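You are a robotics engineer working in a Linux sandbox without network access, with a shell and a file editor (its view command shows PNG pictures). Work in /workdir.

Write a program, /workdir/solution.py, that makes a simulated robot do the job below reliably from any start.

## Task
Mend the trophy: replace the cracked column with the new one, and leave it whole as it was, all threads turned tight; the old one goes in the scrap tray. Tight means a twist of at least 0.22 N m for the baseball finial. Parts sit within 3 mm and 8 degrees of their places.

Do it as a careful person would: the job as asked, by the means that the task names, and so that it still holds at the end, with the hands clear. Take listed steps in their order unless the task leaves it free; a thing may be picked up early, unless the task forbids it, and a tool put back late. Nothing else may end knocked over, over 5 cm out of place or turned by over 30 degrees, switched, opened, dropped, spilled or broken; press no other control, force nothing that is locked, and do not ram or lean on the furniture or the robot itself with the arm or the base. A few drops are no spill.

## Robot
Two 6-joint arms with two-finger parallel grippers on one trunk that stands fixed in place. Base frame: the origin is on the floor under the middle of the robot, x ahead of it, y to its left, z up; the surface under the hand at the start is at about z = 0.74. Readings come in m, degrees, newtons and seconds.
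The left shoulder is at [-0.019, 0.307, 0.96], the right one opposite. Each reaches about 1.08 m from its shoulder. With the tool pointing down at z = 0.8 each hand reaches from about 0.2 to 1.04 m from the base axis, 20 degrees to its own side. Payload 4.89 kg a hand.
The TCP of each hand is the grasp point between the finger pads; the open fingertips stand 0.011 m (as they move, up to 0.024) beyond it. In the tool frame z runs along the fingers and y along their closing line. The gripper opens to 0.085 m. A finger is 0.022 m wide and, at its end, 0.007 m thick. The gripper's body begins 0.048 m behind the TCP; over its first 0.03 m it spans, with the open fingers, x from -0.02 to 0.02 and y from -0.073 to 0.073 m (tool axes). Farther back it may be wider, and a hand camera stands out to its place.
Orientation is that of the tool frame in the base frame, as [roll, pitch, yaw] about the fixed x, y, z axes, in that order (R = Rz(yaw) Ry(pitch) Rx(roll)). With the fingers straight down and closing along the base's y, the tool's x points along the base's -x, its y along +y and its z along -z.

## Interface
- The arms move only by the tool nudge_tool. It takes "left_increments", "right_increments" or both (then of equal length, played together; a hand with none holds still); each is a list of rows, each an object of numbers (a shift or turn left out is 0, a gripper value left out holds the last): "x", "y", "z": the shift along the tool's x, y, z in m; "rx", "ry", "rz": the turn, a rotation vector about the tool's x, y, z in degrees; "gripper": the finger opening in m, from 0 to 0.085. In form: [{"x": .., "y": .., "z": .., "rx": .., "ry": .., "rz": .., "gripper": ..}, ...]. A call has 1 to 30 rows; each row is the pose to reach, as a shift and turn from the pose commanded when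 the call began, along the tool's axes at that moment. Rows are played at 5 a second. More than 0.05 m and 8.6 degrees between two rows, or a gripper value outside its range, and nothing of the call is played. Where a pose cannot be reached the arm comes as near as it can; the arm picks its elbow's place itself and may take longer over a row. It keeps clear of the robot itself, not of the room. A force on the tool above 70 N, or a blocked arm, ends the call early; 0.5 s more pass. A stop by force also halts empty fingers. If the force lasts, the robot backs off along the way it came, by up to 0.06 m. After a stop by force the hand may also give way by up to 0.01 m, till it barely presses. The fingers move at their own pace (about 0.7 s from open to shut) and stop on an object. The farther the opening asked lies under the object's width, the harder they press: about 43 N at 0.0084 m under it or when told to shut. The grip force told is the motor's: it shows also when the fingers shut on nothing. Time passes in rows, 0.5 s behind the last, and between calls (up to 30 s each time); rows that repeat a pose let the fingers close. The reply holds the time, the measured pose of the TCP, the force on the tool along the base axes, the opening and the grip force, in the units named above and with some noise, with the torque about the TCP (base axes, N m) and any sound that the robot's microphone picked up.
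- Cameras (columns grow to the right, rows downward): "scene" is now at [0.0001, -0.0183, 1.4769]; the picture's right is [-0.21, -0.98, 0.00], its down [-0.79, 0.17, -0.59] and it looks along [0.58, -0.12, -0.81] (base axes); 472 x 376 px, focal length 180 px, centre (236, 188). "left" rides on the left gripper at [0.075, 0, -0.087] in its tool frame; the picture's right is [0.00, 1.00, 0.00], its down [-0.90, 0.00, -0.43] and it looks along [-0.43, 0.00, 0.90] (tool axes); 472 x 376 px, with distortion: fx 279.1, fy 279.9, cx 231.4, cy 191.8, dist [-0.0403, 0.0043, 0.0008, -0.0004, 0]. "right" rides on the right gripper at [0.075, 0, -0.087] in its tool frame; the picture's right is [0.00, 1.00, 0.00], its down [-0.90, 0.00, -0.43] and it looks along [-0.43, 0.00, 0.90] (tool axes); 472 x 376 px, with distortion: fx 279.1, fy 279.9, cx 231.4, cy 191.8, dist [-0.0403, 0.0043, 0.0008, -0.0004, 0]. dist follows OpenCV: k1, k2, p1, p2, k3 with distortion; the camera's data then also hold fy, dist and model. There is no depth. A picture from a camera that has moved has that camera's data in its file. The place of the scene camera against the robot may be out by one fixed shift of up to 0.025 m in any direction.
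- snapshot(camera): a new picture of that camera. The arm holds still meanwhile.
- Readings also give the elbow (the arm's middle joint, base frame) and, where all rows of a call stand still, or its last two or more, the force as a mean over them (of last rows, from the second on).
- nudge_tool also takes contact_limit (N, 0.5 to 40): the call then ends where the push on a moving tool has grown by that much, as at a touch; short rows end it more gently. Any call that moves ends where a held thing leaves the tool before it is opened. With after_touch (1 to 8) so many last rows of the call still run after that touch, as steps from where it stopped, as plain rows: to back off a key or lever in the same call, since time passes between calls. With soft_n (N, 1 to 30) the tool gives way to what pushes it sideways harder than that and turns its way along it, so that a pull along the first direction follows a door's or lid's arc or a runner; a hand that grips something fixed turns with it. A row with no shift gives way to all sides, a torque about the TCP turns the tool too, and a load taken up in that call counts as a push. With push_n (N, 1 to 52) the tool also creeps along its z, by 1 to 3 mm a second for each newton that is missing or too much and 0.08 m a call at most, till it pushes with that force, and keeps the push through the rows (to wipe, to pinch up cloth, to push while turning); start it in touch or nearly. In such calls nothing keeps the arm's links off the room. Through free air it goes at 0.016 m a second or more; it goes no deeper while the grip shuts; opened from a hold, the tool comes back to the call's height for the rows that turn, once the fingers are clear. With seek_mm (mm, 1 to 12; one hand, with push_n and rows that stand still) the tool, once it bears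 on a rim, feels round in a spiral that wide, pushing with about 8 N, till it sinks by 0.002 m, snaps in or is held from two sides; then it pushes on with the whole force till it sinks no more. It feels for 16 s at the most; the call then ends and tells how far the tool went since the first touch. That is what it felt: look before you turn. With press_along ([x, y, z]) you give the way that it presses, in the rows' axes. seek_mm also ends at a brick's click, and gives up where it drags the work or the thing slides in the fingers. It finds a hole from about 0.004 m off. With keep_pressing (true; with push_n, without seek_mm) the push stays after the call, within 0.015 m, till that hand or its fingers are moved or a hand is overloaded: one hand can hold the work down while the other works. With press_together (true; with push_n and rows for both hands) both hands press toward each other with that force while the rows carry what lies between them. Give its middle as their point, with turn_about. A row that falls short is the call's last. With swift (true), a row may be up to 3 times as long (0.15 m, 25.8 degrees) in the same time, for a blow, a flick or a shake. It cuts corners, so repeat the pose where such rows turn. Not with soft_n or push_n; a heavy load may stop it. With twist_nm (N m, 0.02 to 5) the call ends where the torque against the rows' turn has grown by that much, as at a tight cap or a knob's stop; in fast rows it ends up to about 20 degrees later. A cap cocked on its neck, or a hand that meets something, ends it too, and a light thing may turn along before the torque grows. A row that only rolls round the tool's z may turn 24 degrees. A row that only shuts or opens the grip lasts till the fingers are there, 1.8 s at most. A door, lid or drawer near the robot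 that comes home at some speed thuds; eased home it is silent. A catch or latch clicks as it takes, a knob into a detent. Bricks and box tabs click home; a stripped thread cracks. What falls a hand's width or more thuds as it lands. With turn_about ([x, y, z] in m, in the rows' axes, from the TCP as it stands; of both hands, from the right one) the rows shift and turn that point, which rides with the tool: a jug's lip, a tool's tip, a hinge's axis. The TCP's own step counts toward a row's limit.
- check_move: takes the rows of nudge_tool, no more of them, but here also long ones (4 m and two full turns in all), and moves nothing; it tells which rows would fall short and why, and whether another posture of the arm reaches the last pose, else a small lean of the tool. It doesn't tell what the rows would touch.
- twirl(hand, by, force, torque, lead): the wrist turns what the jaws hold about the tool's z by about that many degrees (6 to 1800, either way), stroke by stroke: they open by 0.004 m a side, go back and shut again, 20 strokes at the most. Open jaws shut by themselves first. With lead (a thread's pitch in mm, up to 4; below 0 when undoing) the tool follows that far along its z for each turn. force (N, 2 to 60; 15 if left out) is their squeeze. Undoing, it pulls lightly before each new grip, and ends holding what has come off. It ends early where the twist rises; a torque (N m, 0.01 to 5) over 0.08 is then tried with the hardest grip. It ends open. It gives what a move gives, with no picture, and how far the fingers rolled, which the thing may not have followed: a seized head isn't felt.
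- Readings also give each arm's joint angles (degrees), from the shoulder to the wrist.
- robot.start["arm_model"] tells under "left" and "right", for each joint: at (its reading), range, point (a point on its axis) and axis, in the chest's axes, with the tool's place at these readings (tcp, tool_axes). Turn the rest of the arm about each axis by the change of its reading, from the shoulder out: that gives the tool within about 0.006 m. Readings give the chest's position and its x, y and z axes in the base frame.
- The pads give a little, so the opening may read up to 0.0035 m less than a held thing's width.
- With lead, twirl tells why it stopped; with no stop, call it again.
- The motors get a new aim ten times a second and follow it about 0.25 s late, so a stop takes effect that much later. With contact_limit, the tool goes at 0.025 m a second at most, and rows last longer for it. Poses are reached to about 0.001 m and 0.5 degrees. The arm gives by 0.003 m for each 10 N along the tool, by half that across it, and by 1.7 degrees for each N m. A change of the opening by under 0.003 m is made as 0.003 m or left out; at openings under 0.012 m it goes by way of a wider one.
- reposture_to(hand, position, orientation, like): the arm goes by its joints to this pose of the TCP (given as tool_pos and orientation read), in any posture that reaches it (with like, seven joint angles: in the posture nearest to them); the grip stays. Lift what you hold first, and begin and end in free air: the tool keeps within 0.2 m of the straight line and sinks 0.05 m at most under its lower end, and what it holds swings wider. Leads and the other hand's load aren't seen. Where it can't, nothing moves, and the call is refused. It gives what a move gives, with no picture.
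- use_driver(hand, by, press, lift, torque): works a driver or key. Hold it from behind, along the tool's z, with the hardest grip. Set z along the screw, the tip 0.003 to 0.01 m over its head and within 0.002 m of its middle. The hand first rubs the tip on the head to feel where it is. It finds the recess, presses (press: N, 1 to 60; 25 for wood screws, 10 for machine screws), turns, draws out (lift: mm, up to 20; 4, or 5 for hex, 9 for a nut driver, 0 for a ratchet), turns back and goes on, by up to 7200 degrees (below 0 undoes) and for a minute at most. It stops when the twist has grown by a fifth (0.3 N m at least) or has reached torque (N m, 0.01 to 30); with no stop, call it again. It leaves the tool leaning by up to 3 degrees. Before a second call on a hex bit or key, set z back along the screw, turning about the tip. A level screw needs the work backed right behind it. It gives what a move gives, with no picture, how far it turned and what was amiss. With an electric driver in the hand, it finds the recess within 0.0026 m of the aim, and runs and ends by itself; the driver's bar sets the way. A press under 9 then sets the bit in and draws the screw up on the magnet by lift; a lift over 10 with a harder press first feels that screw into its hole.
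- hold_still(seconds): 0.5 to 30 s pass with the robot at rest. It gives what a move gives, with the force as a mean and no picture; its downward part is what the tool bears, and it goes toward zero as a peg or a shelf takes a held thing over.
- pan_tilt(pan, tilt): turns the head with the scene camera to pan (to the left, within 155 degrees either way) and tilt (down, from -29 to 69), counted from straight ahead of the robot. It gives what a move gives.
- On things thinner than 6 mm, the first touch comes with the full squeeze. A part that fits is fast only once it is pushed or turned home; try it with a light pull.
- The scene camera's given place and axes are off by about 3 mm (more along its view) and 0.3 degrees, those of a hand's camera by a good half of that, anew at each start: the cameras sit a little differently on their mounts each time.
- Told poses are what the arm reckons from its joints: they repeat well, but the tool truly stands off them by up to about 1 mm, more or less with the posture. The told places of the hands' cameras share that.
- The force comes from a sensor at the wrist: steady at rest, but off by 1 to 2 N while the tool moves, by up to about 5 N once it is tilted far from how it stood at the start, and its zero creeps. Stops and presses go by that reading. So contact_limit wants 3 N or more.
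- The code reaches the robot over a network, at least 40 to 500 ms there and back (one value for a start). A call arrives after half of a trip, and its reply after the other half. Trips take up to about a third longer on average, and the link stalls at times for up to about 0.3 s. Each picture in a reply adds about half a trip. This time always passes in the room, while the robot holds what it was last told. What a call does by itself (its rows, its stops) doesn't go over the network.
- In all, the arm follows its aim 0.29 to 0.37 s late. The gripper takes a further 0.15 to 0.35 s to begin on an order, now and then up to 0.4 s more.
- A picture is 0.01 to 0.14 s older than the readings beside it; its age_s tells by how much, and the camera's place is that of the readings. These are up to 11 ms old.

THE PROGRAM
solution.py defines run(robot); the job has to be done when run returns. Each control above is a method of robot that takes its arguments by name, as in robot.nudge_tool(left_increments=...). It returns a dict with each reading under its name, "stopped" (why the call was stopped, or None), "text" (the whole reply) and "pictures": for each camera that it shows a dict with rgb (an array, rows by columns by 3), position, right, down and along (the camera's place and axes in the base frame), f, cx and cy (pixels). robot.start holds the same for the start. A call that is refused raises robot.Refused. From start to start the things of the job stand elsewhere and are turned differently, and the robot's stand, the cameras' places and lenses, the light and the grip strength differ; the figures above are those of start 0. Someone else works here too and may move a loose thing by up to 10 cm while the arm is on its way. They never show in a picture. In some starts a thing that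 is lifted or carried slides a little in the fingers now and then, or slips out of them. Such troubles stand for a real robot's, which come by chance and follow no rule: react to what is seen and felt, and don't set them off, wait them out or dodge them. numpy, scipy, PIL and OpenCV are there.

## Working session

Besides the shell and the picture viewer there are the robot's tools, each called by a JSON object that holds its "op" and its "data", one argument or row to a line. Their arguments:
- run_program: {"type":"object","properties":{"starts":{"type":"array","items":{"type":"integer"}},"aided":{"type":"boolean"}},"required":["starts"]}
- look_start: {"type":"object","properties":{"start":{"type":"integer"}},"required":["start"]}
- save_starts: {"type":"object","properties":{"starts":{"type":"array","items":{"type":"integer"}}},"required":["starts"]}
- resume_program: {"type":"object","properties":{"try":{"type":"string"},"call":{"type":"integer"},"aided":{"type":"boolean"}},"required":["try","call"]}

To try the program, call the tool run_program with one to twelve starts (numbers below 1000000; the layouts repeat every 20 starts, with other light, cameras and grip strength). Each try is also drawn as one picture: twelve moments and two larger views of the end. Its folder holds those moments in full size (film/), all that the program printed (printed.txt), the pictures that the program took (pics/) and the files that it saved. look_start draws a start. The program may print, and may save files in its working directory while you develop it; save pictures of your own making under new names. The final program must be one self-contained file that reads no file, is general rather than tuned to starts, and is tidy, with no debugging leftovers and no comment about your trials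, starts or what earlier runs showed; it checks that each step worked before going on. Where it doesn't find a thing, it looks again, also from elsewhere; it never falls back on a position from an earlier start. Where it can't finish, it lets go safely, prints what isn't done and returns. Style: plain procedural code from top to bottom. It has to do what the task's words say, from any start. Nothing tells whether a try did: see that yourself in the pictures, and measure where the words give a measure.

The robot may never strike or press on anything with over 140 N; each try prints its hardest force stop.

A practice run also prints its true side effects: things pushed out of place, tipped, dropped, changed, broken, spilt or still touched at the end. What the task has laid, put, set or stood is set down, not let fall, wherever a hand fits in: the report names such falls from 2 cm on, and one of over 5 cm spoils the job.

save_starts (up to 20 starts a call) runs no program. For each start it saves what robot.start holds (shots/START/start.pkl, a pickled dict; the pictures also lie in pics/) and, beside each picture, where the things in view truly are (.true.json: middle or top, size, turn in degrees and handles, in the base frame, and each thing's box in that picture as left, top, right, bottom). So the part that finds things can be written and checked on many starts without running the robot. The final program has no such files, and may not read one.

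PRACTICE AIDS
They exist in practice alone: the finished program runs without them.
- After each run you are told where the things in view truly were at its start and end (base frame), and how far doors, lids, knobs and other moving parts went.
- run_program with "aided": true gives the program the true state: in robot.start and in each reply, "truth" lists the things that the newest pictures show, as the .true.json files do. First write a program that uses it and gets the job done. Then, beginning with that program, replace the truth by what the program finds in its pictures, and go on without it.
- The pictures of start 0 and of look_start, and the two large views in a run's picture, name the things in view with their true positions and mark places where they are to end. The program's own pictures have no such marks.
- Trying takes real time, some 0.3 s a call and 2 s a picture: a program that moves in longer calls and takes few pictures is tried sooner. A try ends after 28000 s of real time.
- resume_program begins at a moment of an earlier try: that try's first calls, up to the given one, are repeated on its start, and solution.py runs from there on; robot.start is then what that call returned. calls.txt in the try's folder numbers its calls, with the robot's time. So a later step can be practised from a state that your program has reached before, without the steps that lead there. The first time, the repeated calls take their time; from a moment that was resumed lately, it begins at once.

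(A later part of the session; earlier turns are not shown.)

```bash
cd /workdir; cat src/50_find.py src/55_grip.py
```

```text
# ---------------------------------------------------------------- telling where the parts are

def in_hand(position, axes):
    """The held part in the base frame, with the tool at a pose."""
    return body(S.held.name, position + axes @ S.held.foot, axes @ S.held.axes)


def note_grip(thing, position, axes):
    """Notes how a part lies in the hand."""
    S.held = body(thing.name, axes.T @ (thing.foot - position), axes.T @ thing.axes)
    if thing.shape.two_faced and S.held.axes[2, 2] > 0:
        S.held = flipped(S.held)


def flipped(thing):
    return body(thing.name, thing.foot + thing.shape.height * thing.axes[:, 2], thing.axes * [-1, 1, -1])


def others_than(view, bodies):
    """The known things that may hide some bodies in a picture."""
    known = trophy_bodies() + list(S.loose.values()) + ([in_hand(*view.tool)] if S.held else [])
    return [thing for thing in known if thing.name not in [own.name for own in bodies]]


def likeness(views, bodies, others):
    return np.mean([[1, 1, -1] @ agreement(view, bodies, others)[:, 0] for view in views])


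def note_trophy(bodies):
    yaw = S.trophy[2] + wrap(bearing(bodies[0].axes[:, 0]) - S.trophy[2], 180)
    S.trophy = np.array([*bodies[0].foot[:2], yaw])


def see_trophy(view):
    """Whether the trophy shows near its known place, which is then corrected."""
    bodies = trophy_bodies()
    others = others_than(view, bodies)
    bodies, share = fit([view], slide([view], bodies, others, 0.009)[0], others, [0.002, 0.002, 0, 0, 0, 0.005])
    LOG("see_trophy", (bodies[0].foot[:2] - S.trophy[:2]) * 1000, share, likeness([view], bodies, others))
    if share < 0.52 or likeness([view], bodies, others) < 0.7:
        return False
    note_trophy(bodies)
    return True


def with_handles(views, thing, others):
    """The urn, turned about its axis to where its handles show; any other part as it is."""
    if thing.name != URN:
        return thing
    yaws = np.arange(-90.0, 90.0)
    axes = thing.axes @ np.array([turned(yaw) for yaw in yaws])
    along = np.vstack([np.gradient(half, axis=0) for half in np.split(HANDLES, 2)])
    points, along = [np.einsum("yij,kj->yki", axes, v).reshape(-1, 3) for v in (HANDLES, along)]
    points += thing.foot
    scores = -0.002 * np.abs(yaws)
    for view in views:
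        across = 0.0045 * unit(np.cross(along, points - view.position))
        on, left, right = [sample(view.maps["gold"], project(view, points + side * across)) for side in (0, 1, -1)]
        score = (on - (left + right) / 2) * shown(view, points, [thing, *others])
        scores += np.convolve(score.reshape(len(yaws), -1).sum(1), np.ones(3) / 3, "same")
    LOG("handles", yaws[scores.argmax()], scores.max())
    return body(URN, thing.foot, axes[scores.argmax()]) if scores.max() > 0.8 else thing


def see_part(view, thing):
    """The part as it shows near where it is thought to lie, or None."""
    others = others_than(view, [thing])
    play = [0.003, 0.003, 0, 0, 0, 0] if tilt(thing) < 1 else [0.003, 0.003, 0.0002, 0.002, 0.002, 0.05]
    bodies, share = max((fit([view], start, others, play) for start in ([thing], slide([view], [thing], others, 0.015)[0])),
                        key=lambda result: result[1])
    LOG("see_part", thing.name, (bodies[0].foot - thing.foot) * 1000, share, likeness([view], bodies, others))
    if share < 0.45 or likeness([view], bodies, others) < 0.55:
        return None
    return with_handles([view], bodies[0], others)


def see_held(view):
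    """Whether the held part shows in the fingers. Notes how it lies there, for it may have slid."""
    thing, axes = in_hand(*view.tool), view.tool[1]
    ray, hinge = unit(middle(thing) - view.position), axes[:, 1]
    down = np.cross(ray, hinge)
    near = [(a * ray + b * down, turn * hinge) for a in (-0.004, 0, 0.004) for b in (-0.001, 0.001) for turn in (-0.05, 0, 0.05)]
    for shifts, turns in ((np.linspace(-0.008, 0.008, 9), (-0.12, 0, 0.12)),
                          (np.linspace(-0.02, 0.02, 15), np.linspace(-1.8, 1.8, 21))):
        wide = [(shift * down, turn * hinge) for shift in shifts for turn in turns]
        bodies, share = best_fit([view], [thing], [], [0.003, 0.0003, 0.003, 0.01, 0.03, 0], axes, wide, near, near)
        LOG("see_held", thing.name, (middle(bodies[0]) - middle(thing)) @ axes * 1000, np.degrees(np.cross(thing.axes[:, 2], bodies[0].axes[:, 2]) @ axes), share)
        if share > (0.5 if thing.name == DISC else 0.62):
            note_grip(with_handles([view], bodies[0], []), *view.tool)
            return True
    return False


def on_rod(view, name):
    """Whether a part shows on the rod, on top of the others. Notes the finial's height."""
    below = [thing for thing in trophy_bodies() if thing.name != name]
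    if abs(max(thing.foot[2] + thing.shape.height for thing in below[1:] if thing.name != "rod")
           - TABLE - SHAPES[name].seat) > 0.001:
        return False
    start, loose = np.array([*S.trophy[:2], TABLE + SHAPES[name].seat]), name == FINIAL
    jumps = [(np.array([x, y, z]), (0, 0, 0)) for x, y in product((-0.002, 0, 0.002), repeat=2)
             for z in np.linspace(0, THREAD, 4 if loose else 1)]
    bodies, share = best_fit([view], [body(name, start)], below, [0.0003, 0.0003, 0.003 * loose, 0, 0, 0], np.eye(3), jumps)
    LOG("on_rod", name, (bodies[0].foot - start) * 1000, share, likeness([view], bodies, below))
    if share < 0.48 or likeness([view], bodies, below) < 0.8:
        return False
    if loose:
        S.unscrewed = np.clip(bodies[0].foot[2] - start[2], 0, THREAD)
    return True


def along_sight(view, points, height):
    """Where the lines of sight through some points have a given height."""
    rays = points - view.position
    return view.position + rays * (height - view.position[2]) / rays[..., 2:]


def patches(view, name):
    """Places where a picture shows a part's colour that no known thing accounts for, the likeliest first."""
    shape, step = SHAPES[name], 0.004
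    grid = table_grid(step)
    colour = sample(view.maps[shape.colour], project(view, grid)) > 0.4
    points = grid[colour]
    hidden, margin = ~shown(view, points, []), 0.006 if view.tool else 0.025
    for height in np.arange(TABLE, min(TABLE + 0.28, view.position[2]), 0.012):
        hidden[~hidden] = distance(along_sight(view, points[~hidden], height), ("table", name)) < margin
    colour[colour] = ~hidden
    colour = cv2.morphologyEx(colour.astype(np.uint8), cv2.MORPH_CLOSE, np.ones((3, 3), np.uint8))
    colour = cv2.morphologyEx(colour, cv2.MORPH_OPEN, np.ones((3, 3), np.uint8))
    labels = cv2.connectedComponents(colour)[1]
    far = np.linalg.norm(grid - view.position, axis=-1)
    angle = step ** 2 * (view.position[2] - TABLE) / far ** 3
    angle, *sums = [np.bincount(labels.ravel(), (angle * values).ravel())[1:] for values in (1, *np.moveaxis(grid, -1, 0))]
    spots = along_sight(view, (sums / angle).T, TABLE + min(shape.height, shape.width) / 2)
    size = angle * ((spots - view.position) ** 2).sum(1) / (shape.width * max(shape.width, shape.height))
    keep = (size > 0.1) & (size < 3) & (np.linalg.norm(spots[:, None, :2] - S.top[:, :2], axis=-1).min(1) < 0.02)
    return spots[keep][np.argsort(np.abs(np.log(size[keep] / 0.8)))]


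def identify(views, name, spots):
    """The part as it lies, any way up, if the pictures show it near their spots; else None."""
    shape, guesses = SHAPES[name], []
    others = others_than(views[0], [body(name, spots[0])])
    near_base = max(box_gaps(spots[0], S.trophy, BASE)[:2]) < 0.015
    for floor, tip in product((0, BASE[2])[:1 + near_base], range(0, 91 if shape.two_faced else 181, 15)):
        for yaw in np.linspace(0, 360, int(20 * np.sin(np.radians(tip))) + 1, endpoint=False):
            thing = body(name, np.zeros(3), turned(yaw) @ Rotation.from_euler("y", tip, degrees=True).as_matrix())
            height = TABLE + floor + middle(thing)[2] - underside(thing)
            thing.foot += np.mean([along_sight(*pair, height) for pair in zip(views, spots)], axis=0) - middle(thing)
            guesses.append(slide(views, [thing], others, 0.02))
    guesses.sort(key=lambda guess: -guess[1])
    play = [0.003, 0.003, 0.003, 0.1, 0.1, 0.1]
    fits = [fit(views, fit(views, bodies, others, play)[0], others, play) for bodies, _ in guesses[:16]]
    bodies, share = max(fits, key=lambda result: result[1] + 0.3 * likeness(views, result[0], others))
    jumps = [(sign * 0.002 * axis, (0, 0, 0)) for sign in (-1, 1) for axis in np.eye(3)]
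    jumps += [(np.zeros(3), 0.1 * flat(yaw)) for yaw in range(0, 360, 45)]
    (thing,), share = best_fit(views, bodies, others, play, np.eye(3), [(0, (0, 0, 0))] + jumps, jumps)
    LOG("identify", name, middle(thing), tilt(thing), underside(thing), share, likeness(views, [thing], others))
    if share < 0.55 or likeness(views, [thing], others) < 0.75 or underside(thing) < TABLE - 0.006:
        return None
    if shape.two_faced and tilt(thing) > 90:
        thing = flipped(thing)
    if tilt(thing) < 6 and abs(thing.foot[2] - TABLE) < 0.003:
        thing = body(name, [*middle(thing)[:2], TABLE])
    return with_handles(views, thing, others)


# ---------------------------------------------------------------- choosing grips and places

def grid_of(*values):
    return np.array(list(product(*values)), float).T


def poses_at(point, heading, lean=0.0, bank=0.0):
    return np.stack(np.broadcast_arrays(*point, heading, lean, bank), -1).astype(float)


def usual_grips(thing):
    """Poses in which the hand holds an upright part by its rim, and what speaks against each."""
    shape = thing.shape
    headings = bearing(thing.axes[:, 0]) + np.arange(0.0, 360.0, 180 if thing.name == URN else 10)
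    a, tip = np.radians(shape.lean), finger_reach(shape.width - 0.003)
    below = tip * np.cos(a) + 0.011 * np.sin(a)
    ahead = tip * np.sin(a) - 0.011 * np.cos(a) + 0.003 if shape.lean else 0.0
    poses = shifted(poses_at(thing.foot, headings, shape.lean), (shape.hold + below) * UP - ahead * flat(headings))
    return poses, np.zeros(len(poses))


def other_grips(thing, lengthwise):
    """The same for a part that lies in any way: grips across its axis, by which it can be stood up,
    or along its axis, by which it can only be moved."""
    shape = thing.shape
    around, lean, depth, aside = grid_of(range(0, 360, 12), [0] if lengthwise else range(-180, 180, 10),
                                         (0.005, 0.011, 0.018), (-0.005, 0, 0.005))
    axes = thing.axes @ frame(poses_at(np.zeros(3), around, lean, 90.0 * lengthwise))[1]
    width, height = (shape.height, shape.height / 2) if lengthwise else (shape.width, shape.waist)
    position = (thing.foot + height * thing.axes[:, 2] + aside[:, None] * axes[..., 0]
                - (finger_reach(width - 0.003) - depth)[:, None] * axes[..., 2])
    keep = axes[:, 2, 2] < -0.3
    poses, lean, depth, aside = pose_of(position[keep], axes[keep]), lean[keep], depth[keep], aside[keep]
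    lean = wrap(lean, 180 if shape.two_faced else 360)
    stood = np.clip(lean, *LEANS)
    sine, cosine = np.sin(np.radians(stood)), np.cos(np.radians(stood))
    corner = height - depth * cosine - 0.011 * np.abs(sine) - aside * sine
    cost = (400 + 1500 * lengthwise + 10 * np.abs(lean - stood) + 6000 * np.maximum(0.001 - corner, 0)
            + 4000 * (0.018 - depth + np.abs(aside)) + np.abs(poses[:, 5]) + 0.01 * poses[:, 4] ** 2)
    return poses, cost


def fits_round(poses, thing, width, opening):
    """Which grips keep the hand off the table, and the fingers off the urn's handles."""
    position, axes = frame(poses)
    spheres = np.vstack([hand_spheres(width), hand_spheres(opening)])
    fine = (position[:, 2:] + axes[:, 2] @ spheres[:, :3].T - spheres[:, 3]).min(1) > TABLE + 0.0015
    if thing.name == URN:
        x, y, z = np.einsum("pki,pij->jpk", thing.foot + HANDLES @ thing.axes.T - position[:, None], axes)
        fine &= ~((np.abs(x) < 0.0155) & (np.abs(y) > width / 2 - 0.006) & (z < finger_reach(width) + 0.004)).any(1)
    return fine


def plan_grip(thing):
    """The best grip on a loose part: its pose, the part's width in it, the opening to come with,
    and whether it is the usual one."""
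    shape, plans = thing.shape, []
    kinds = [(usual_grips(thing), shape.width, True)] * bool(tilt(thing) < 4)
    kinds += [(other_grips(thing, False), shape.width, False), (other_grips(thing, True), shape.height, False)]
    for (poses, cost), width, usual in kinds:
        for spare, extra in ((0.026, 0), (0.01, 60)):
            opening = min(width + spare, 0.085)
            fine = np.flatnonzero(fits_round(poses, thing, width, opening))
            fine = fine[np.argsort(cost[fine])[:400]]
            if len(fine):
                best, total = choose(poses[fine], -APPROACH * frame(poses[fine])[1][..., 2], opening, [thing.name], cost[fine])
                plans.append((total + extra, poses[fine[best]], width, opening, usual))
        if plans and min(plan[0] for plan in plans) < 400:
            break
    cost, *plan = min(plans, key=lambda plan: plan[0], default=[UNFIT])
    LOG("plan_grip", thing.name, cost, *plan)
    if cost >= UNFIT:
        raise Trouble(f"the fingers cannot get at the {thing.name}")
    return plan


def carry_poses(point, headings):
    """Poses that have the held part as upright as the hand can hold it, with its underside at a point."""
    x, y, z = S.held.axes[:, 2]
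    lean, bank = np.clip(np.degrees(np.arctan2(-x, -z)), *LEANS), np.degrees(np.arcsin(np.clip(y, -1, 1)))
    lean, bank = (lean, bank) if abs(bank) < 45 else (0.0, 0.0)
    thing = in_hand(*frame([0, 0, 0, 0, lean, bank]))
    ahead, left, _ = middle(thing)
    return shifted(poses_at(point, headings, lean, bank),
                   -ahead * flat(headings) - left * flat(headings + 90) - underside(thing) * UP)


def wide():
    return min(S.grip_width + 0.028, 0.085)


def placing(spot):
    """The best heading for setting the held part down at a spot, and its cost."""
    headings = np.arange(0.0, 360.0, 10.0)
    poses = carry_poses(spot, headings)
    best, cost = choose(poses, -APPROACH * frame(poses)[1][..., 2], wide())
    return headings[best], cost


def parking_place():
    """A free spot for the held part: near the trophy, easy to reach and well away from the table's edge."""
    gap = distance(S.free + 0.01 * UP, ["table"])
    reach = np.linalg.norm((S.free - S.arm.base)[:, :2], axis=1)
    cost = (np.linalg.norm(S.free[:, :2] - S.trophy[:2], axis=1) + 5 * np.maximum(0.11 - gap, 0)
            + 2 * np.maximum(np.abs(reach - 0.56) - 0.1, 0) + 2 * np.maximum(0.16 - S.inland, 0) + 10 * (gap < 0.06))
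    best = min(np.argsort(cost)[:25], key=lambda i: 500 * cost[i] + placing(S.free[i])[1])
    if gap[best] < 0.06 or placing(S.free[best])[1] >= UNFIT:
        raise Trouble(f"there is no free place on the table for the {S.held.name}")
    return S.free[best]


def viewpoint(spot, distances, anew=False):
    """A pose from which the hand's camera has a clear sight of a spot; anew, from another side than now."""
    heading, lean, far = grid_of(range(0, 360, 20), (-20, 0, 20), distances)
    poses = poses_at(spot, heading, lean)
    axes = frame(poses)[1]
    poses = shifted(poses, -far[:, None] * axes[..., 2])
    sight = spot + np.linspace(0.05, 1, 16)[:, None, None] * (poses[:, :3] + axes @ S.camera[0] - spot)
    cost = 600 * far + 0.7 * np.abs(lean - (20 if min(distances) < 0.2 else 0))
    cost += 2000 * np.maximum(0.025 - distance(sight, ["table"]), 0).sum(0)
    cost += 3 * anew * np.maximum(100 - np.abs(wrap(heading - pose_of(*S.aim)[3])), 0)
    best, cost = choose(poses, np.zeros(3), 0.085, cost=cost)
    return poses[best] if cost < UNFIT else None
```

```bash
cd /workdir; cat src/60_job.py; cat src/90_dev.py
```

```text
# ---------------------------------------------------------------- looking around

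def look_at(spot, distances=(0.34,), anew=False):
    """A picture of a spot by the empty hand's camera, or from where the hand is if it cannot get there."""
    pose = viewpoint(np.array(spot, float), distances, anew)
    if pose is not None:
        travel(pose, 0.085)
    return look()


def overviews(spot):
    """Pictures of the table from more and more places, beginning at a spot."""
    for x, y in [spot[:2], spot[:2], (0.45, -0.42), (0.45, 0.1), (0.66, -0.3), (0.66, 0.1), (0.35, -0.15)]:
        yield look_at([x, y, TABLE], (0.36, 0.42), anew=True)
        yield look("scene")


def survey():
    """Finds the leaflet, the tray, the trophy and the free table with the head's camera."""
    position, axes = told_pose("left")
    shift = axes.T @ (np.array([0.40, 0.50, 1.20]) - position)
    count = int(np.ceil(np.linalg.norm(shift) / 0.045))
    S.reply = S.robot.nudge_tool(left_increments=[row(shift * (i + 1) / count) for i in range(count)])
    view = make_view(S.robot.start["pictures"]["scene"], "scene")
    for y, pan in ((-0.55, -12), (-0.6, 5), (0.1, -25), (-0.55, -12), (None, None)):
        for name, find in (("leaflet", find_leaflet), ("tray", find_tray), ("trophy", find_trophy)):
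            if getattr(S, name) is None:
                setattr(S, name, find(view))
        found = S.tray is not None and S.trophy is not None and find_table(view)
        LOG("survey", S.leaflet, S.tray, S.trophy, found)
        if y is None or found and S.leaflet is not None:
            break
        travel(upright_pose([0.42, y, 1.22], 0))
        S.robot.pan_tilt(pan=pan, tilt=52)
        view = look("scene")
    if not found:
        raise Trouble("the trophy, the tray and room to work in were not all found")
    make_view(S.robot.start["pictures"]["right"], "right")


def locate_trophy():
    """Measures the trophy's place from above, and with it how the hand's camera is mounted. Gives a picture."""
    loose = list(S.loose.values())
    for view in overviews(S.trophy):
        results = []
        for radius in (0.04, 0.13) * bool(view.tool):
            bodies = trophy_bodies()
            for share in (1, 0.25, 0.08):
                bodies, score = slide([view], bodies, loose, share * radius)
            results.append((score, bodies))
        score, bodies = max(results, key=lambda result: result[0], default=(0, None))
        LOG("locate", score)
        if score < 0.7:
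            continue
        note_trophy(bodies)
        views, mounting = [view], S.mounting
        for height, roll in ((0.29, -110), (0.29, 25), (0.28, 160)):
            travel(upright_pose(seat("rod") + height * UP, roll), 0.085)
            views.append(look())
        for _ in range(3):
            base, *round_parts = trophy_bodies()
            yaws = S.trophy[2] + np.arange(-90, 90, 3.0)
            yaw = max(yaws, key=lambda yaw: likeness(views, [body("base", base.foot, turned(yaw))], round_parts))
            S.trophy[2] = yaw
            bodies, share = fit(views, trophy_bodies(), loose, [0.005, 0.005, 0, 0, 0, 0.05],
                                camera_play=[0.002] * 3 + [0.0007] * 3)
            note_trophy(bodies)
            LOG("calibrate", S.trophy, share, S.mounting * 1000)
            if share > 0.68:
                break
        if share > 0.55:
            return views[-1]
        S.mounting = mounting
    raise Trouble("the trophy was not found")


def locate_tray():
    for view in overviews(S.tray):
        place = find_tray(view)
        if place is not None:
            S.tray = place
            LOG("tray", place)
            return
    raise Trouble("the scrap tray was not found")


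def inspect(name, spot):
    """Looks at a spot from two sides. Tells whether the part lies there, and notes how."""
    views, spots = [], []
    for anew in (False, True):
        views.append(look_at(spot, (0.11, 0.16, 0.22, 0.3), anew))
        nearby = [patch for patch in patches(views[-1], name) if np.linalg.norm(patch - spot) < 0.07]
        spot = nearby[0] if nearby else spot
        spots.append(spot)
    thing = identify(views, name, spots)
    if thing is not None:
        S.loose[name] = thing
    return thing is not None


def search(name, spot, views=()):
    """Finds a part whose place is not known."""
    tried = []
    on_base = [seat("cup") + side * 0.045 * flat(S.trophy[2]) + 0.045 * UP for side in (-1, 1)]
    for number, view in enumerate(chain(views, overviews(spot))):
        for patch in [*patches(view, name)[:3], *on_base * (number == 3)]:
            if all(np.linalg.norm(patch - other) > 0.025 for other in tried):
                tried.append(patch)
                if inspect(name, patch):
                    return
    raise Trouble(f"the {name} was not found")


# ---------------------------------------------------------------- handling the parts

def over_rod():
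    return seat("rod") + (ROD_TOP + 0.016) * UP


def check_trophy():
    view = look()
    if not see_trophy(view):
        raise Trouble("the trophy is not as it was expected")
    return view


def grasp(thing, width):
    if not close_to(width):
        raise Trouble(f"the fingers missed the {thing.name}")
    note_grip(thing, *told_pose())


def set_down(spot):
    """Sets the held part down on the table or in the tray, as upright as the grip allows."""
    heading, name = placing(spot)[0], S.held.name
    travel(carry_poses(spot + 0.04 * UP, heading))
    view = look()
    see_held(view)
    if spot[2] > TABLE:
        around = spot + circle(0.04, 0, 24)
        around = around[shown(view, around, [in_hand(*view.tool)])]
        if (sample(view.maps["red"], project(view, around)) < 0.3).sum() > len(around) / 4:
            raise Trouble("the scrap tray is not below the hand")
    follow(leg(pose_of(*S.aim), nearest_turn(carry_poses(spot + 0.02 * UP, heading))))
    if feel(-0.026 * UP, 4, slack=0.009) > 0.02:
        raise Trouble(f"something is in the way of the {name}")
    thing = in_hand(*told_pose())
    open_to(wide())
    shift_by(-APPROACH * S.aim[1][:, 2])
    thing = see_part(look(), body(name, [*middle(thing)[:2], spot[2]], turned(bearing(thing.axes[:, 0]))))
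    if thing is None:
        shift_by(0.06 * UP)
        search(name, spot, [look_at(spot, (0.2, 0.3))])
    else:
        S.loose[name] = thing


def nearest_turn(pose):
    heading = pose_of(*S.aim)[3]
    return np.r_[pose[:3], heading + wrap(pose[3] - heading), pose[4:]]


def check_loose(name):
    """Looks for a loose part where it was. Gives how far it is from there."""
    before = S.loose.pop(name)
    thing = see_part(look(), before)
    if thing is None:
        raise Trouble(f"the {name} is not where it was")
    S.loose[name] = thing
    twist = Rotation.from_matrix(before.axes.T @ thing.axes).magnitude()
    return middle(thing) - middle(before), np.degrees(twist)


def fetch(name):
    """Takes up a loose part, upright and in the usual grip. One that lies otherwise is first stood up."""
    for _ in range(8):
        pose, width, opening, usual = plan_grip(S.loose[name])
        way = APPROACH * frame(pose)[1][:, 2]
        travel(shifted(pose, -way), opening)
        moved, twist = check_loose(name)
        if np.linalg.norm(moved) > 0.008 or twist > 5:
            continue
        pose = shifted(pose, moved)
        trim(pose[:3] - way)
        shift_by(0.4 * way)
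        left = feel(pose[:3] - told_pose()[0], 6)
        moved, _ = check_loose(name)
        if left > 0.004 or np.linalg.norm(moved) > 0.005:
            shift_by(-way)
            continue
        trim(pose[:3])
        grasp(S.loose.pop(name), width)
        shift_by(0.04 * UP, 0.01)
        see_held(look())
        if usual:
            return
        set_down(parking_place())
    raise Trouble(f"the {name} could not be taken up")


def take_off(name):
    """Lifts the uppermost part off the rod."""
    rise = over_rod() - seat(name)
    thing = body(name, seat(name), turned(S.trophy[2]))
    opening = min(thing.shape.width + 0.026, 0.085)
    if name == URN:
        travel(upright_pose(over_rod() + 0.04 * UP, wrist_roll()), opening)
        thing = with_handles([check_trophy()], thing, [])
    poses, _ = usual_grips(thing)
    best, cost = choose(poses, rise, opening, ["trophy"])
    if cost >= UNFIT:
        raise Trouble(f"the hand cannot get at the {name}")
    offset = poses[best, :3] - seat(name)
    travel(shifted(poses[best], rise), opening)
    check_trophy()
    trim(over_rod() + offset)
    shift_by(0.03 * UP - rise)
    check_trophy()
    trim(seat(name) + offset + 0.03 * UP)
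    if feel(-0.03 * UP, 6) > 0.004:
        raise Trouble(f"something is in the fingers' way beside the {name}")
    trim(seat(name) + offset)
    grasp(body(name, seat(name), thing.axes), thing.shape.width)
    S.stack.pop()
    if feel(rise, 12) > 0.005:
        raise Trouble(f"the {name} does not come up the rod")
    view = look()
    see_trophy(view)
    see_held(view)


def bring_over_rod(heading):
    """Brings the held part upright over the rod's tip, by sight of both. heading is a function,
    since the part may turn out to lie otherwise in the hand."""
    name = S.held.name
    travel(carry_poses(over_rod() + 0.02 * UP + 0.03 * flat(heading() + 90) - 0.03 * flat(heading()), heading()))
    if not see_held(check_trophy()):
        raise Trouble(f"the {name} cannot be made out in the fingers")
    for _ in range(3):
        pose = carry_poses(over_rod(), heading())
        if tilt(in_hand(*frame(pose))) > 1.5:
            raise Trouble(f"the {name} lies too crooked in the fingers")
        travel(pose)
        trim(pose[:3])
        before = S.held
        see_held(look())
        if np.linalg.norm(S.held.foot - before.foot) < 0.002 and S.held.axes[:, 2] @ before.axes[:, 2] > 0.999:
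            S.held = before
            return
    raise Trouble(f"the {name} does not stay put in the fingers")


def urn_heading():
    """The heading that has the held urn's handles along the base."""
    return S.trophy[2] - bearing(in_hand(*frame(carry_poses(over_rod(), 0.0))).axes[:, 0])


def put_on(name):
    """Slides the held part down the rod to its place."""
    turns = np.arange(0.0, 360.0, 180 if name == URN else 10)
    start = urn_heading if name == URN else float
    best, cost = choose(carry_poses(seat(name), start() + turns), over_rod() - seat(name), wide(), ["trophy"],
                        turns * (name == URN))
    if cost >= UNFIT:
        raise Trouble(f"the hand cannot bring the {name} to its place")
    bring_over_rod(lambda: start() + turns[best])
    if feel(-0.028 * UP, 5) > 0.004:
        raise Trouble(f"the {name} does not go onto the rod")
    feel(seat(name) - over_rod() + 0.036 * UP, 10)
    left = in_hand(*told_pose()).foot[2] - seat(name)[2]
    if feel(-(left + 0.005) * UP, 5, slack=0.0075) > 0.011:
        raise Trouble(f"the {name} does not go down the rod")
    open_to(wide())
    S.stack.append(name)
    shift_by(over_rod() - seat(name) + 0.01 * UP)


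# ---------------------------------------------------------------- the finial's thread

def grip_finial(roll, low=False):
    """Takes the finial on the rod by its ball. Low, the fingertips also bear on the urn."""
    position = usual_grips(body(FINIAL, seat(FINIAL)))[0][0, :3]
    if abs(roll - wrist_roll()) > 2:
        roll_by(roll - wrist_roll())
    if low:
        open_to(0.042)
        trim(position - 0.009 * UP)
        shift_by(-0.012 * UP, 0.002, contact_limit=8)
    else:
        trim(position)
    if not close_to(SHAPES[FINIAL].width):
        raise Trouble("the fingers missed the finial")


def let_go_finial():
    play([row((0, 0, -0.0003 * S.reply["right_force"][2]))])
    open_to(0.048)
    S.aim = told_pose()


def lower_over_finial(roll):
    travel(upright_pose(seat("rod") + 0.29 * UP, roll), 0.06)
    check_trophy()
    position = usual_grips(body(FINIAL, seat(FINIAL)))[0][0, :3]
    trim(np.r_[position[:2], told_pose()[0][2]])
    if feel(position - told_pose()[0], 6) > 0.004:
        raise Trouble("something is in the fingers' way beside the finial")


def twists(angle, count, **options):
    """Turns in small steps, and gives the torque after each."""
    torques = []
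    while len(torques) < count and abs(wrist_roll() + angle) < 168:
        roll_by(angle, **options)
        torques.append(abs(S.reply["right_wrist_torque"][2]))
    return torques


def unscrew():
    """Undoes the finial and lifts it off. While it is tight, the hand presses the trophy to the table."""
    lower_over_finial(160)
    for attempt in range(5 * (S.unscrewed < 0.002)):
        if attempt == 4:
            raise Trouble("the finial does not come loose")
        grip_finial(160, low=True)
        play([row((0, 0, 0.003))] * 2)
        twists(-8, 4)
        let_go_finial()
        grip_finial(wrist_roll())
        play([row((0, 0, 0.004))] * 2)
        loose = np.mean(twists(-8, 3)) < 0.22
        let_go_finial()
        if loose:
            break
    play([row()] * 3)
    weightless = S.reply["right_mean force"][2]
    for _ in range(12):
        grip_finial(165)
        roll_by(-330, -PITCH * 330 / 360)
        S.unscrewed = min(S.unscrewed + PITCH * 330 / 360, THREAD)
        for pulls in (1, 2, 3):
            play([row((0, 0, -0.0015))] * 3)
            if S.reply["right_mean force"][2] < weightless - 2.0:
                break
        else:
            note_grip(body(FINIAL, seat(FINIAL) + 0.0045 * UP), *told_pose())
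            S.stack.pop()
            if feel(0.025 * UP, 6) > 0.005:
                raise Trouble("the finial does not come off the rod")
            see_trophy(look())
            return
        play([row((0, 0, 0.0015 * pulls))])
        open_to(0.048)
    raise Trouble("the finial does not come off its thread")


def start_thread():
    """Sets the held finial on the rod and gives it a first turn about its own axis."""
    bring_over_rod(lambda: upright_pose(over_rod(), -160)[3])
    feel(-0.03 * UP, 3, slack=0.012)
    foot = np.r_[S.trophy[:2], in_hand(*told_pose()).foot[2]]
    LOG("finial set", foot[2] - TABLE - SHAPES[FINIAL].seat)
    if foot[2] > TABLE + ROD_TOP - 0.001:
        raise Trouble("the finial does not go onto the rod")
    follow(carry_poses(foot, pose_of(*S.aim)[3] - np.arange(0, 321, 8.0)), push_n=5, twist_nm=0.25)
    S.unscrewed = THREAD - PITCH
    let_go_finial()
    S.stack.append(FINIAL)
    shift_by(0.045 * UP)


def tighten():
    """Screws the finial home, pressing the trophy to the table, until the torque is well over what is asked."""
    lower_over_finial(-165)
    for _ in range(14):
        grip_finial(-165)
        push, step, limit = (15, 12, 0.15) if S.unscrewed < 0.003 else (5, 23.5, 0.2)
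        play([row()] * 2, push_n=push)
        stopped = roll_by(330, step=step, twist_nm=limit, push_n=push)
        S.unscrewed = max(S.unscrewed - PITCH * (wrist_roll() + 165) / 360, 0.0)
        torques = twists(8, 5, push_n=15) if stopped else []
        LOG("torques", torques)
        let_go_finial()
        if len(torques) >= 4 and sorted(torques)[-2] > 0.3:
            open_to(0.085)
            shift_by(0.05 * UP)
            return
    raise Trouble("the finial does not get tight")


# ---------------------------------------------------------------- the job

def in_tray(thing):
    return max(box_gaps(middle(thing), S.tray, TRAY)[:2]) < -0.015 and underside(thing) < TABLE + 0.012


def find_new(name):
    if name not in S.loose:
        search(name, S.trophy, [look("scene")])


def clear_away(name):
    """Takes a part off the trophy and stands it on the table."""
    if name in S.stack:
        unscrew() if name == FINIAL else take_off(name)
    elif tilt(S.loose[name]) < 1 and distance(middle(S.loose[name]), ["table", name]) > 0.06:
        return
    else:
        fetch(name)
    set_down(parking_place())


def scrap(name):
    """Puts the cracked column into the tray."""
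    locate_tray()
    if name in S.stack:
        take_off(name)
    elif in_tray(S.loose[name]):
        return
    else:
        fetch(name)
    set_down(np.array([*S.tray[:2], TABLE + TRAY_FLOOR]))
    if not in_tray(S.loose[name]):
        raise Trouble(f"the {name} is not in the tray")


def mount(name):
    """Puts a part in its place on the trophy."""
    if name not in S.stack:
        fetch(name)
        start_thread() if name == FINIAL else put_on(name)
    if name == FINIAL:
        tighten()
    view = check_trophy()
    if not on_rod(view, name):
        raise Trouble(f"the {name} is not seen in its place")
    if name == FINIAL and S.unscrewed > 0.0025:
        unscrew()
        raise Trouble("the finial got tight before it was home")
    for attempt in range(4 * (name == URN)):
        urn = with_handles([view], body(URN, seat(URN), turned(S.trophy[2])), [])
        if abs(wrap(bearing(urn.axes[:, 0]) - S.trophy[2])) < 4.5:
            return
        if attempt == 3:
            raise Trouble("the urn's handles do not stay along the base")
        take_off(URN)
        put_on(URN)
        view = check_trophy()


def back_off():
    """Gets the hand clear, and sets down what it holds."""
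    position, axes = told_pose()
    S.aim = position, axes
    if not S.held and S.reply["right_gripper_width"] < 0.06:
        open_to(min(S.reply["right_gripper_width"] + 0.026, 0.085))
    if S.trophy is not None:
        lowest = in_hand(position, axes).foot if S.held else position - 0.04 * UP
        at_rod = np.linalg.norm(lowest[:2] - S.trophy[:2]) < 0.04
        rise = (over_rod()[2] if at_rod else TABLE + (0.04 if S.held else 0.1)) - lowest[2]
        if rise > 0.002 and feel(rise * UP, 15) > 0.01 and S.held and at_rod:
            S.stack.append(S.held.name)
            open_to(wide())
            feel(rise * UP, 15)
    if S.held:
        set_down(parking_place())


def regroup(name):
    """After a mishap: finds out anew where the trophy and the part are."""
    spot = told_pose()[0]
    back_off()
    view = look_at(seat("rod") + 0.1 * UP, (0.2, 0.24))
    if name not in S.loose and name not in S.stack and on_rod(view, name):
        S.stack.append(name)
    if not see_trophy(view):
        view = locate_trophy()
    if S.stack[-1:] == [name] and not on_rod(view, name):
        S.stack.pop()
    if name not in S.loose and name not in S.stack:
        search(name, spot)


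def persist(step, name):
    """Does a step of the job, beginning it anew after each mishap."""
    for attempt in range(7):
        try:
            if attempt:
                regroup(name)
            return step(name)
        except Trouble as trouble:
            print(f"Mishap with the {name}: {trouble}.")
            LOG("TROUBLE", trouble)
    raise Trouble(f"gave up on the {name}")


def run(robot):
    S.robot, S.reply = robot, robot.start
    S.arm, S.aim = measure_arm(robot.start), told_pose()
    position, axes = camera_of(robot.start["pictures"]["right"])
    S.camera = S.aim[1].T @ (position - S.aim[0]), S.aim[1].T @ axes
    S.mounting, S.table_tone = np.zeros(6), {}
    S.leaflet = S.tray = S.trophy = S.free = S.held = None
    upper = [RING, DISC, RISER, URN, FINIAL]
    S.stack, S.loose, S.unscrewed = [OLD] + upper, {}, 0.0

    steps = [(find_new, NEW, "finding the")]
    steps += [(clear_away, name, "taking off the") for name in reversed(upper)]
    steps += [(scrap, OLD, "scrapping the")]
    steps += [(mount, name, "mounting the") for name in [NEW] + upper]
    try:
        survey()
        locate_trophy()
        while steps:
            LOG("STEP", *steps[0][:0:-1])
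            persist(*steps[0][:2])
            steps.pop(0)
        print("The trophy is mended, and the cracked column is in the scrap tray.")
    except Trouble as trouble:
        print(f"Stopped: {trouble}. Not done: " + ", ".join(f"{words} {name}" for _, name, words in steps) + ".")
    try:
        back_off()
        shift_by(max(TABLE + 0.38 - told_pose()[0][2], 0.001) * UP)
    except Trouble as trouble:
        print(f"The hand could not get clear: {trouble}.")


import pickle as _pickle, time as _time, inspect as _inspect, copy as _copy
_D = SimpleNamespace(n=0, seen={}, t0=_time.time(), calls=0)
def LOG(*a):
    with open("log.txt", "a") as f:
        print(*[np.round(x, 4 if np.abs(x).max(initial=0) < 3 else 1).tolist() if isinstance(x, (np.ndarray, float, np.floating)) else x for x in a], file=f)
def _truth(reply):
    out = []
    for t in reply.get("truth", []):
        if "centre" not in t: continue
        now = (*t["centre"], t["yaw"], t["tilt"])
        if _D.seen.get(t["name"]) != now:
            out.append("%s %s y%s t%s" % (t["name"].split()[-1] if "column" not in t["name"] else t["name"], t["centre"], t["yaw"], t["tilt"]))
        _D.seen[t["name"]] = now
    if out: LOG("      =", "; ".join(out))
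def _where():
    names = [f.function for f in _inspect.stack(0)[2:]]
    return ".".join([n for n in names if n not in ("look", "play", "follow", "run", "persist", "<module>", "overviews")][:2][::-1])
def LOG_PLAY(rows, options):
    r = S.reply; _D.calls += 1
    last = {k: round(v, 4) for k, v in rows[-1].items() if abs(v) > 1e-4}
    LOG("  play", r["clock"], _where(), len(rows), last, options or "", "|", np.round(pose_of(*told_pose())[:3], 4).tolist(), np.round(pose_of(*told_pose())[3:], 1).tolist(), "F", r.get("right_mean force") or r["right_force"],
        "T", r["right_wrist_torque"], "w", r["right_gripper_width"], "j7", r["right_joint angles"][6], "err", (1000 * (told_pose()[0] - S.aim[0])).round(1), "STOP " + r["stopped"] if r["stopped"] else "")
    for l in r["text"].split("\n"):
        if l.strip() and not l.startswith(("chest", "head", "left_", "right_", "clock", "right joints allow", "left joints allow")): LOG("      |", l[:300])
    _truth(r)
def LOG_LOOK(camera, reply):
    _D.n += 1
    name = "%03d_%s_%s_%s" % (_D.n, _where(), camera, (S.held.name if S.held else "none").replace(" ", "-"))
    state = {k: v for k, v in vars(S).items() if k not in ("robot", "reply", "top")}
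    state["reply"] = {k: v for k, v in S.reply.items() if k not in ("pictures", "arm_model", "truth")}
    if _D.n < 4 or camera == "scene": state["top"] = getattr(S, "top", None)
    _pickle.dump((reply["pictures"][camera], reply.get("truth"), state), open(name + ".pkl", "wb"))
    LOG("LOOK", name, "real", round(_time.time() - _D.t0), "cpu", round(_time.process_time()))
    _truth(reply)
```

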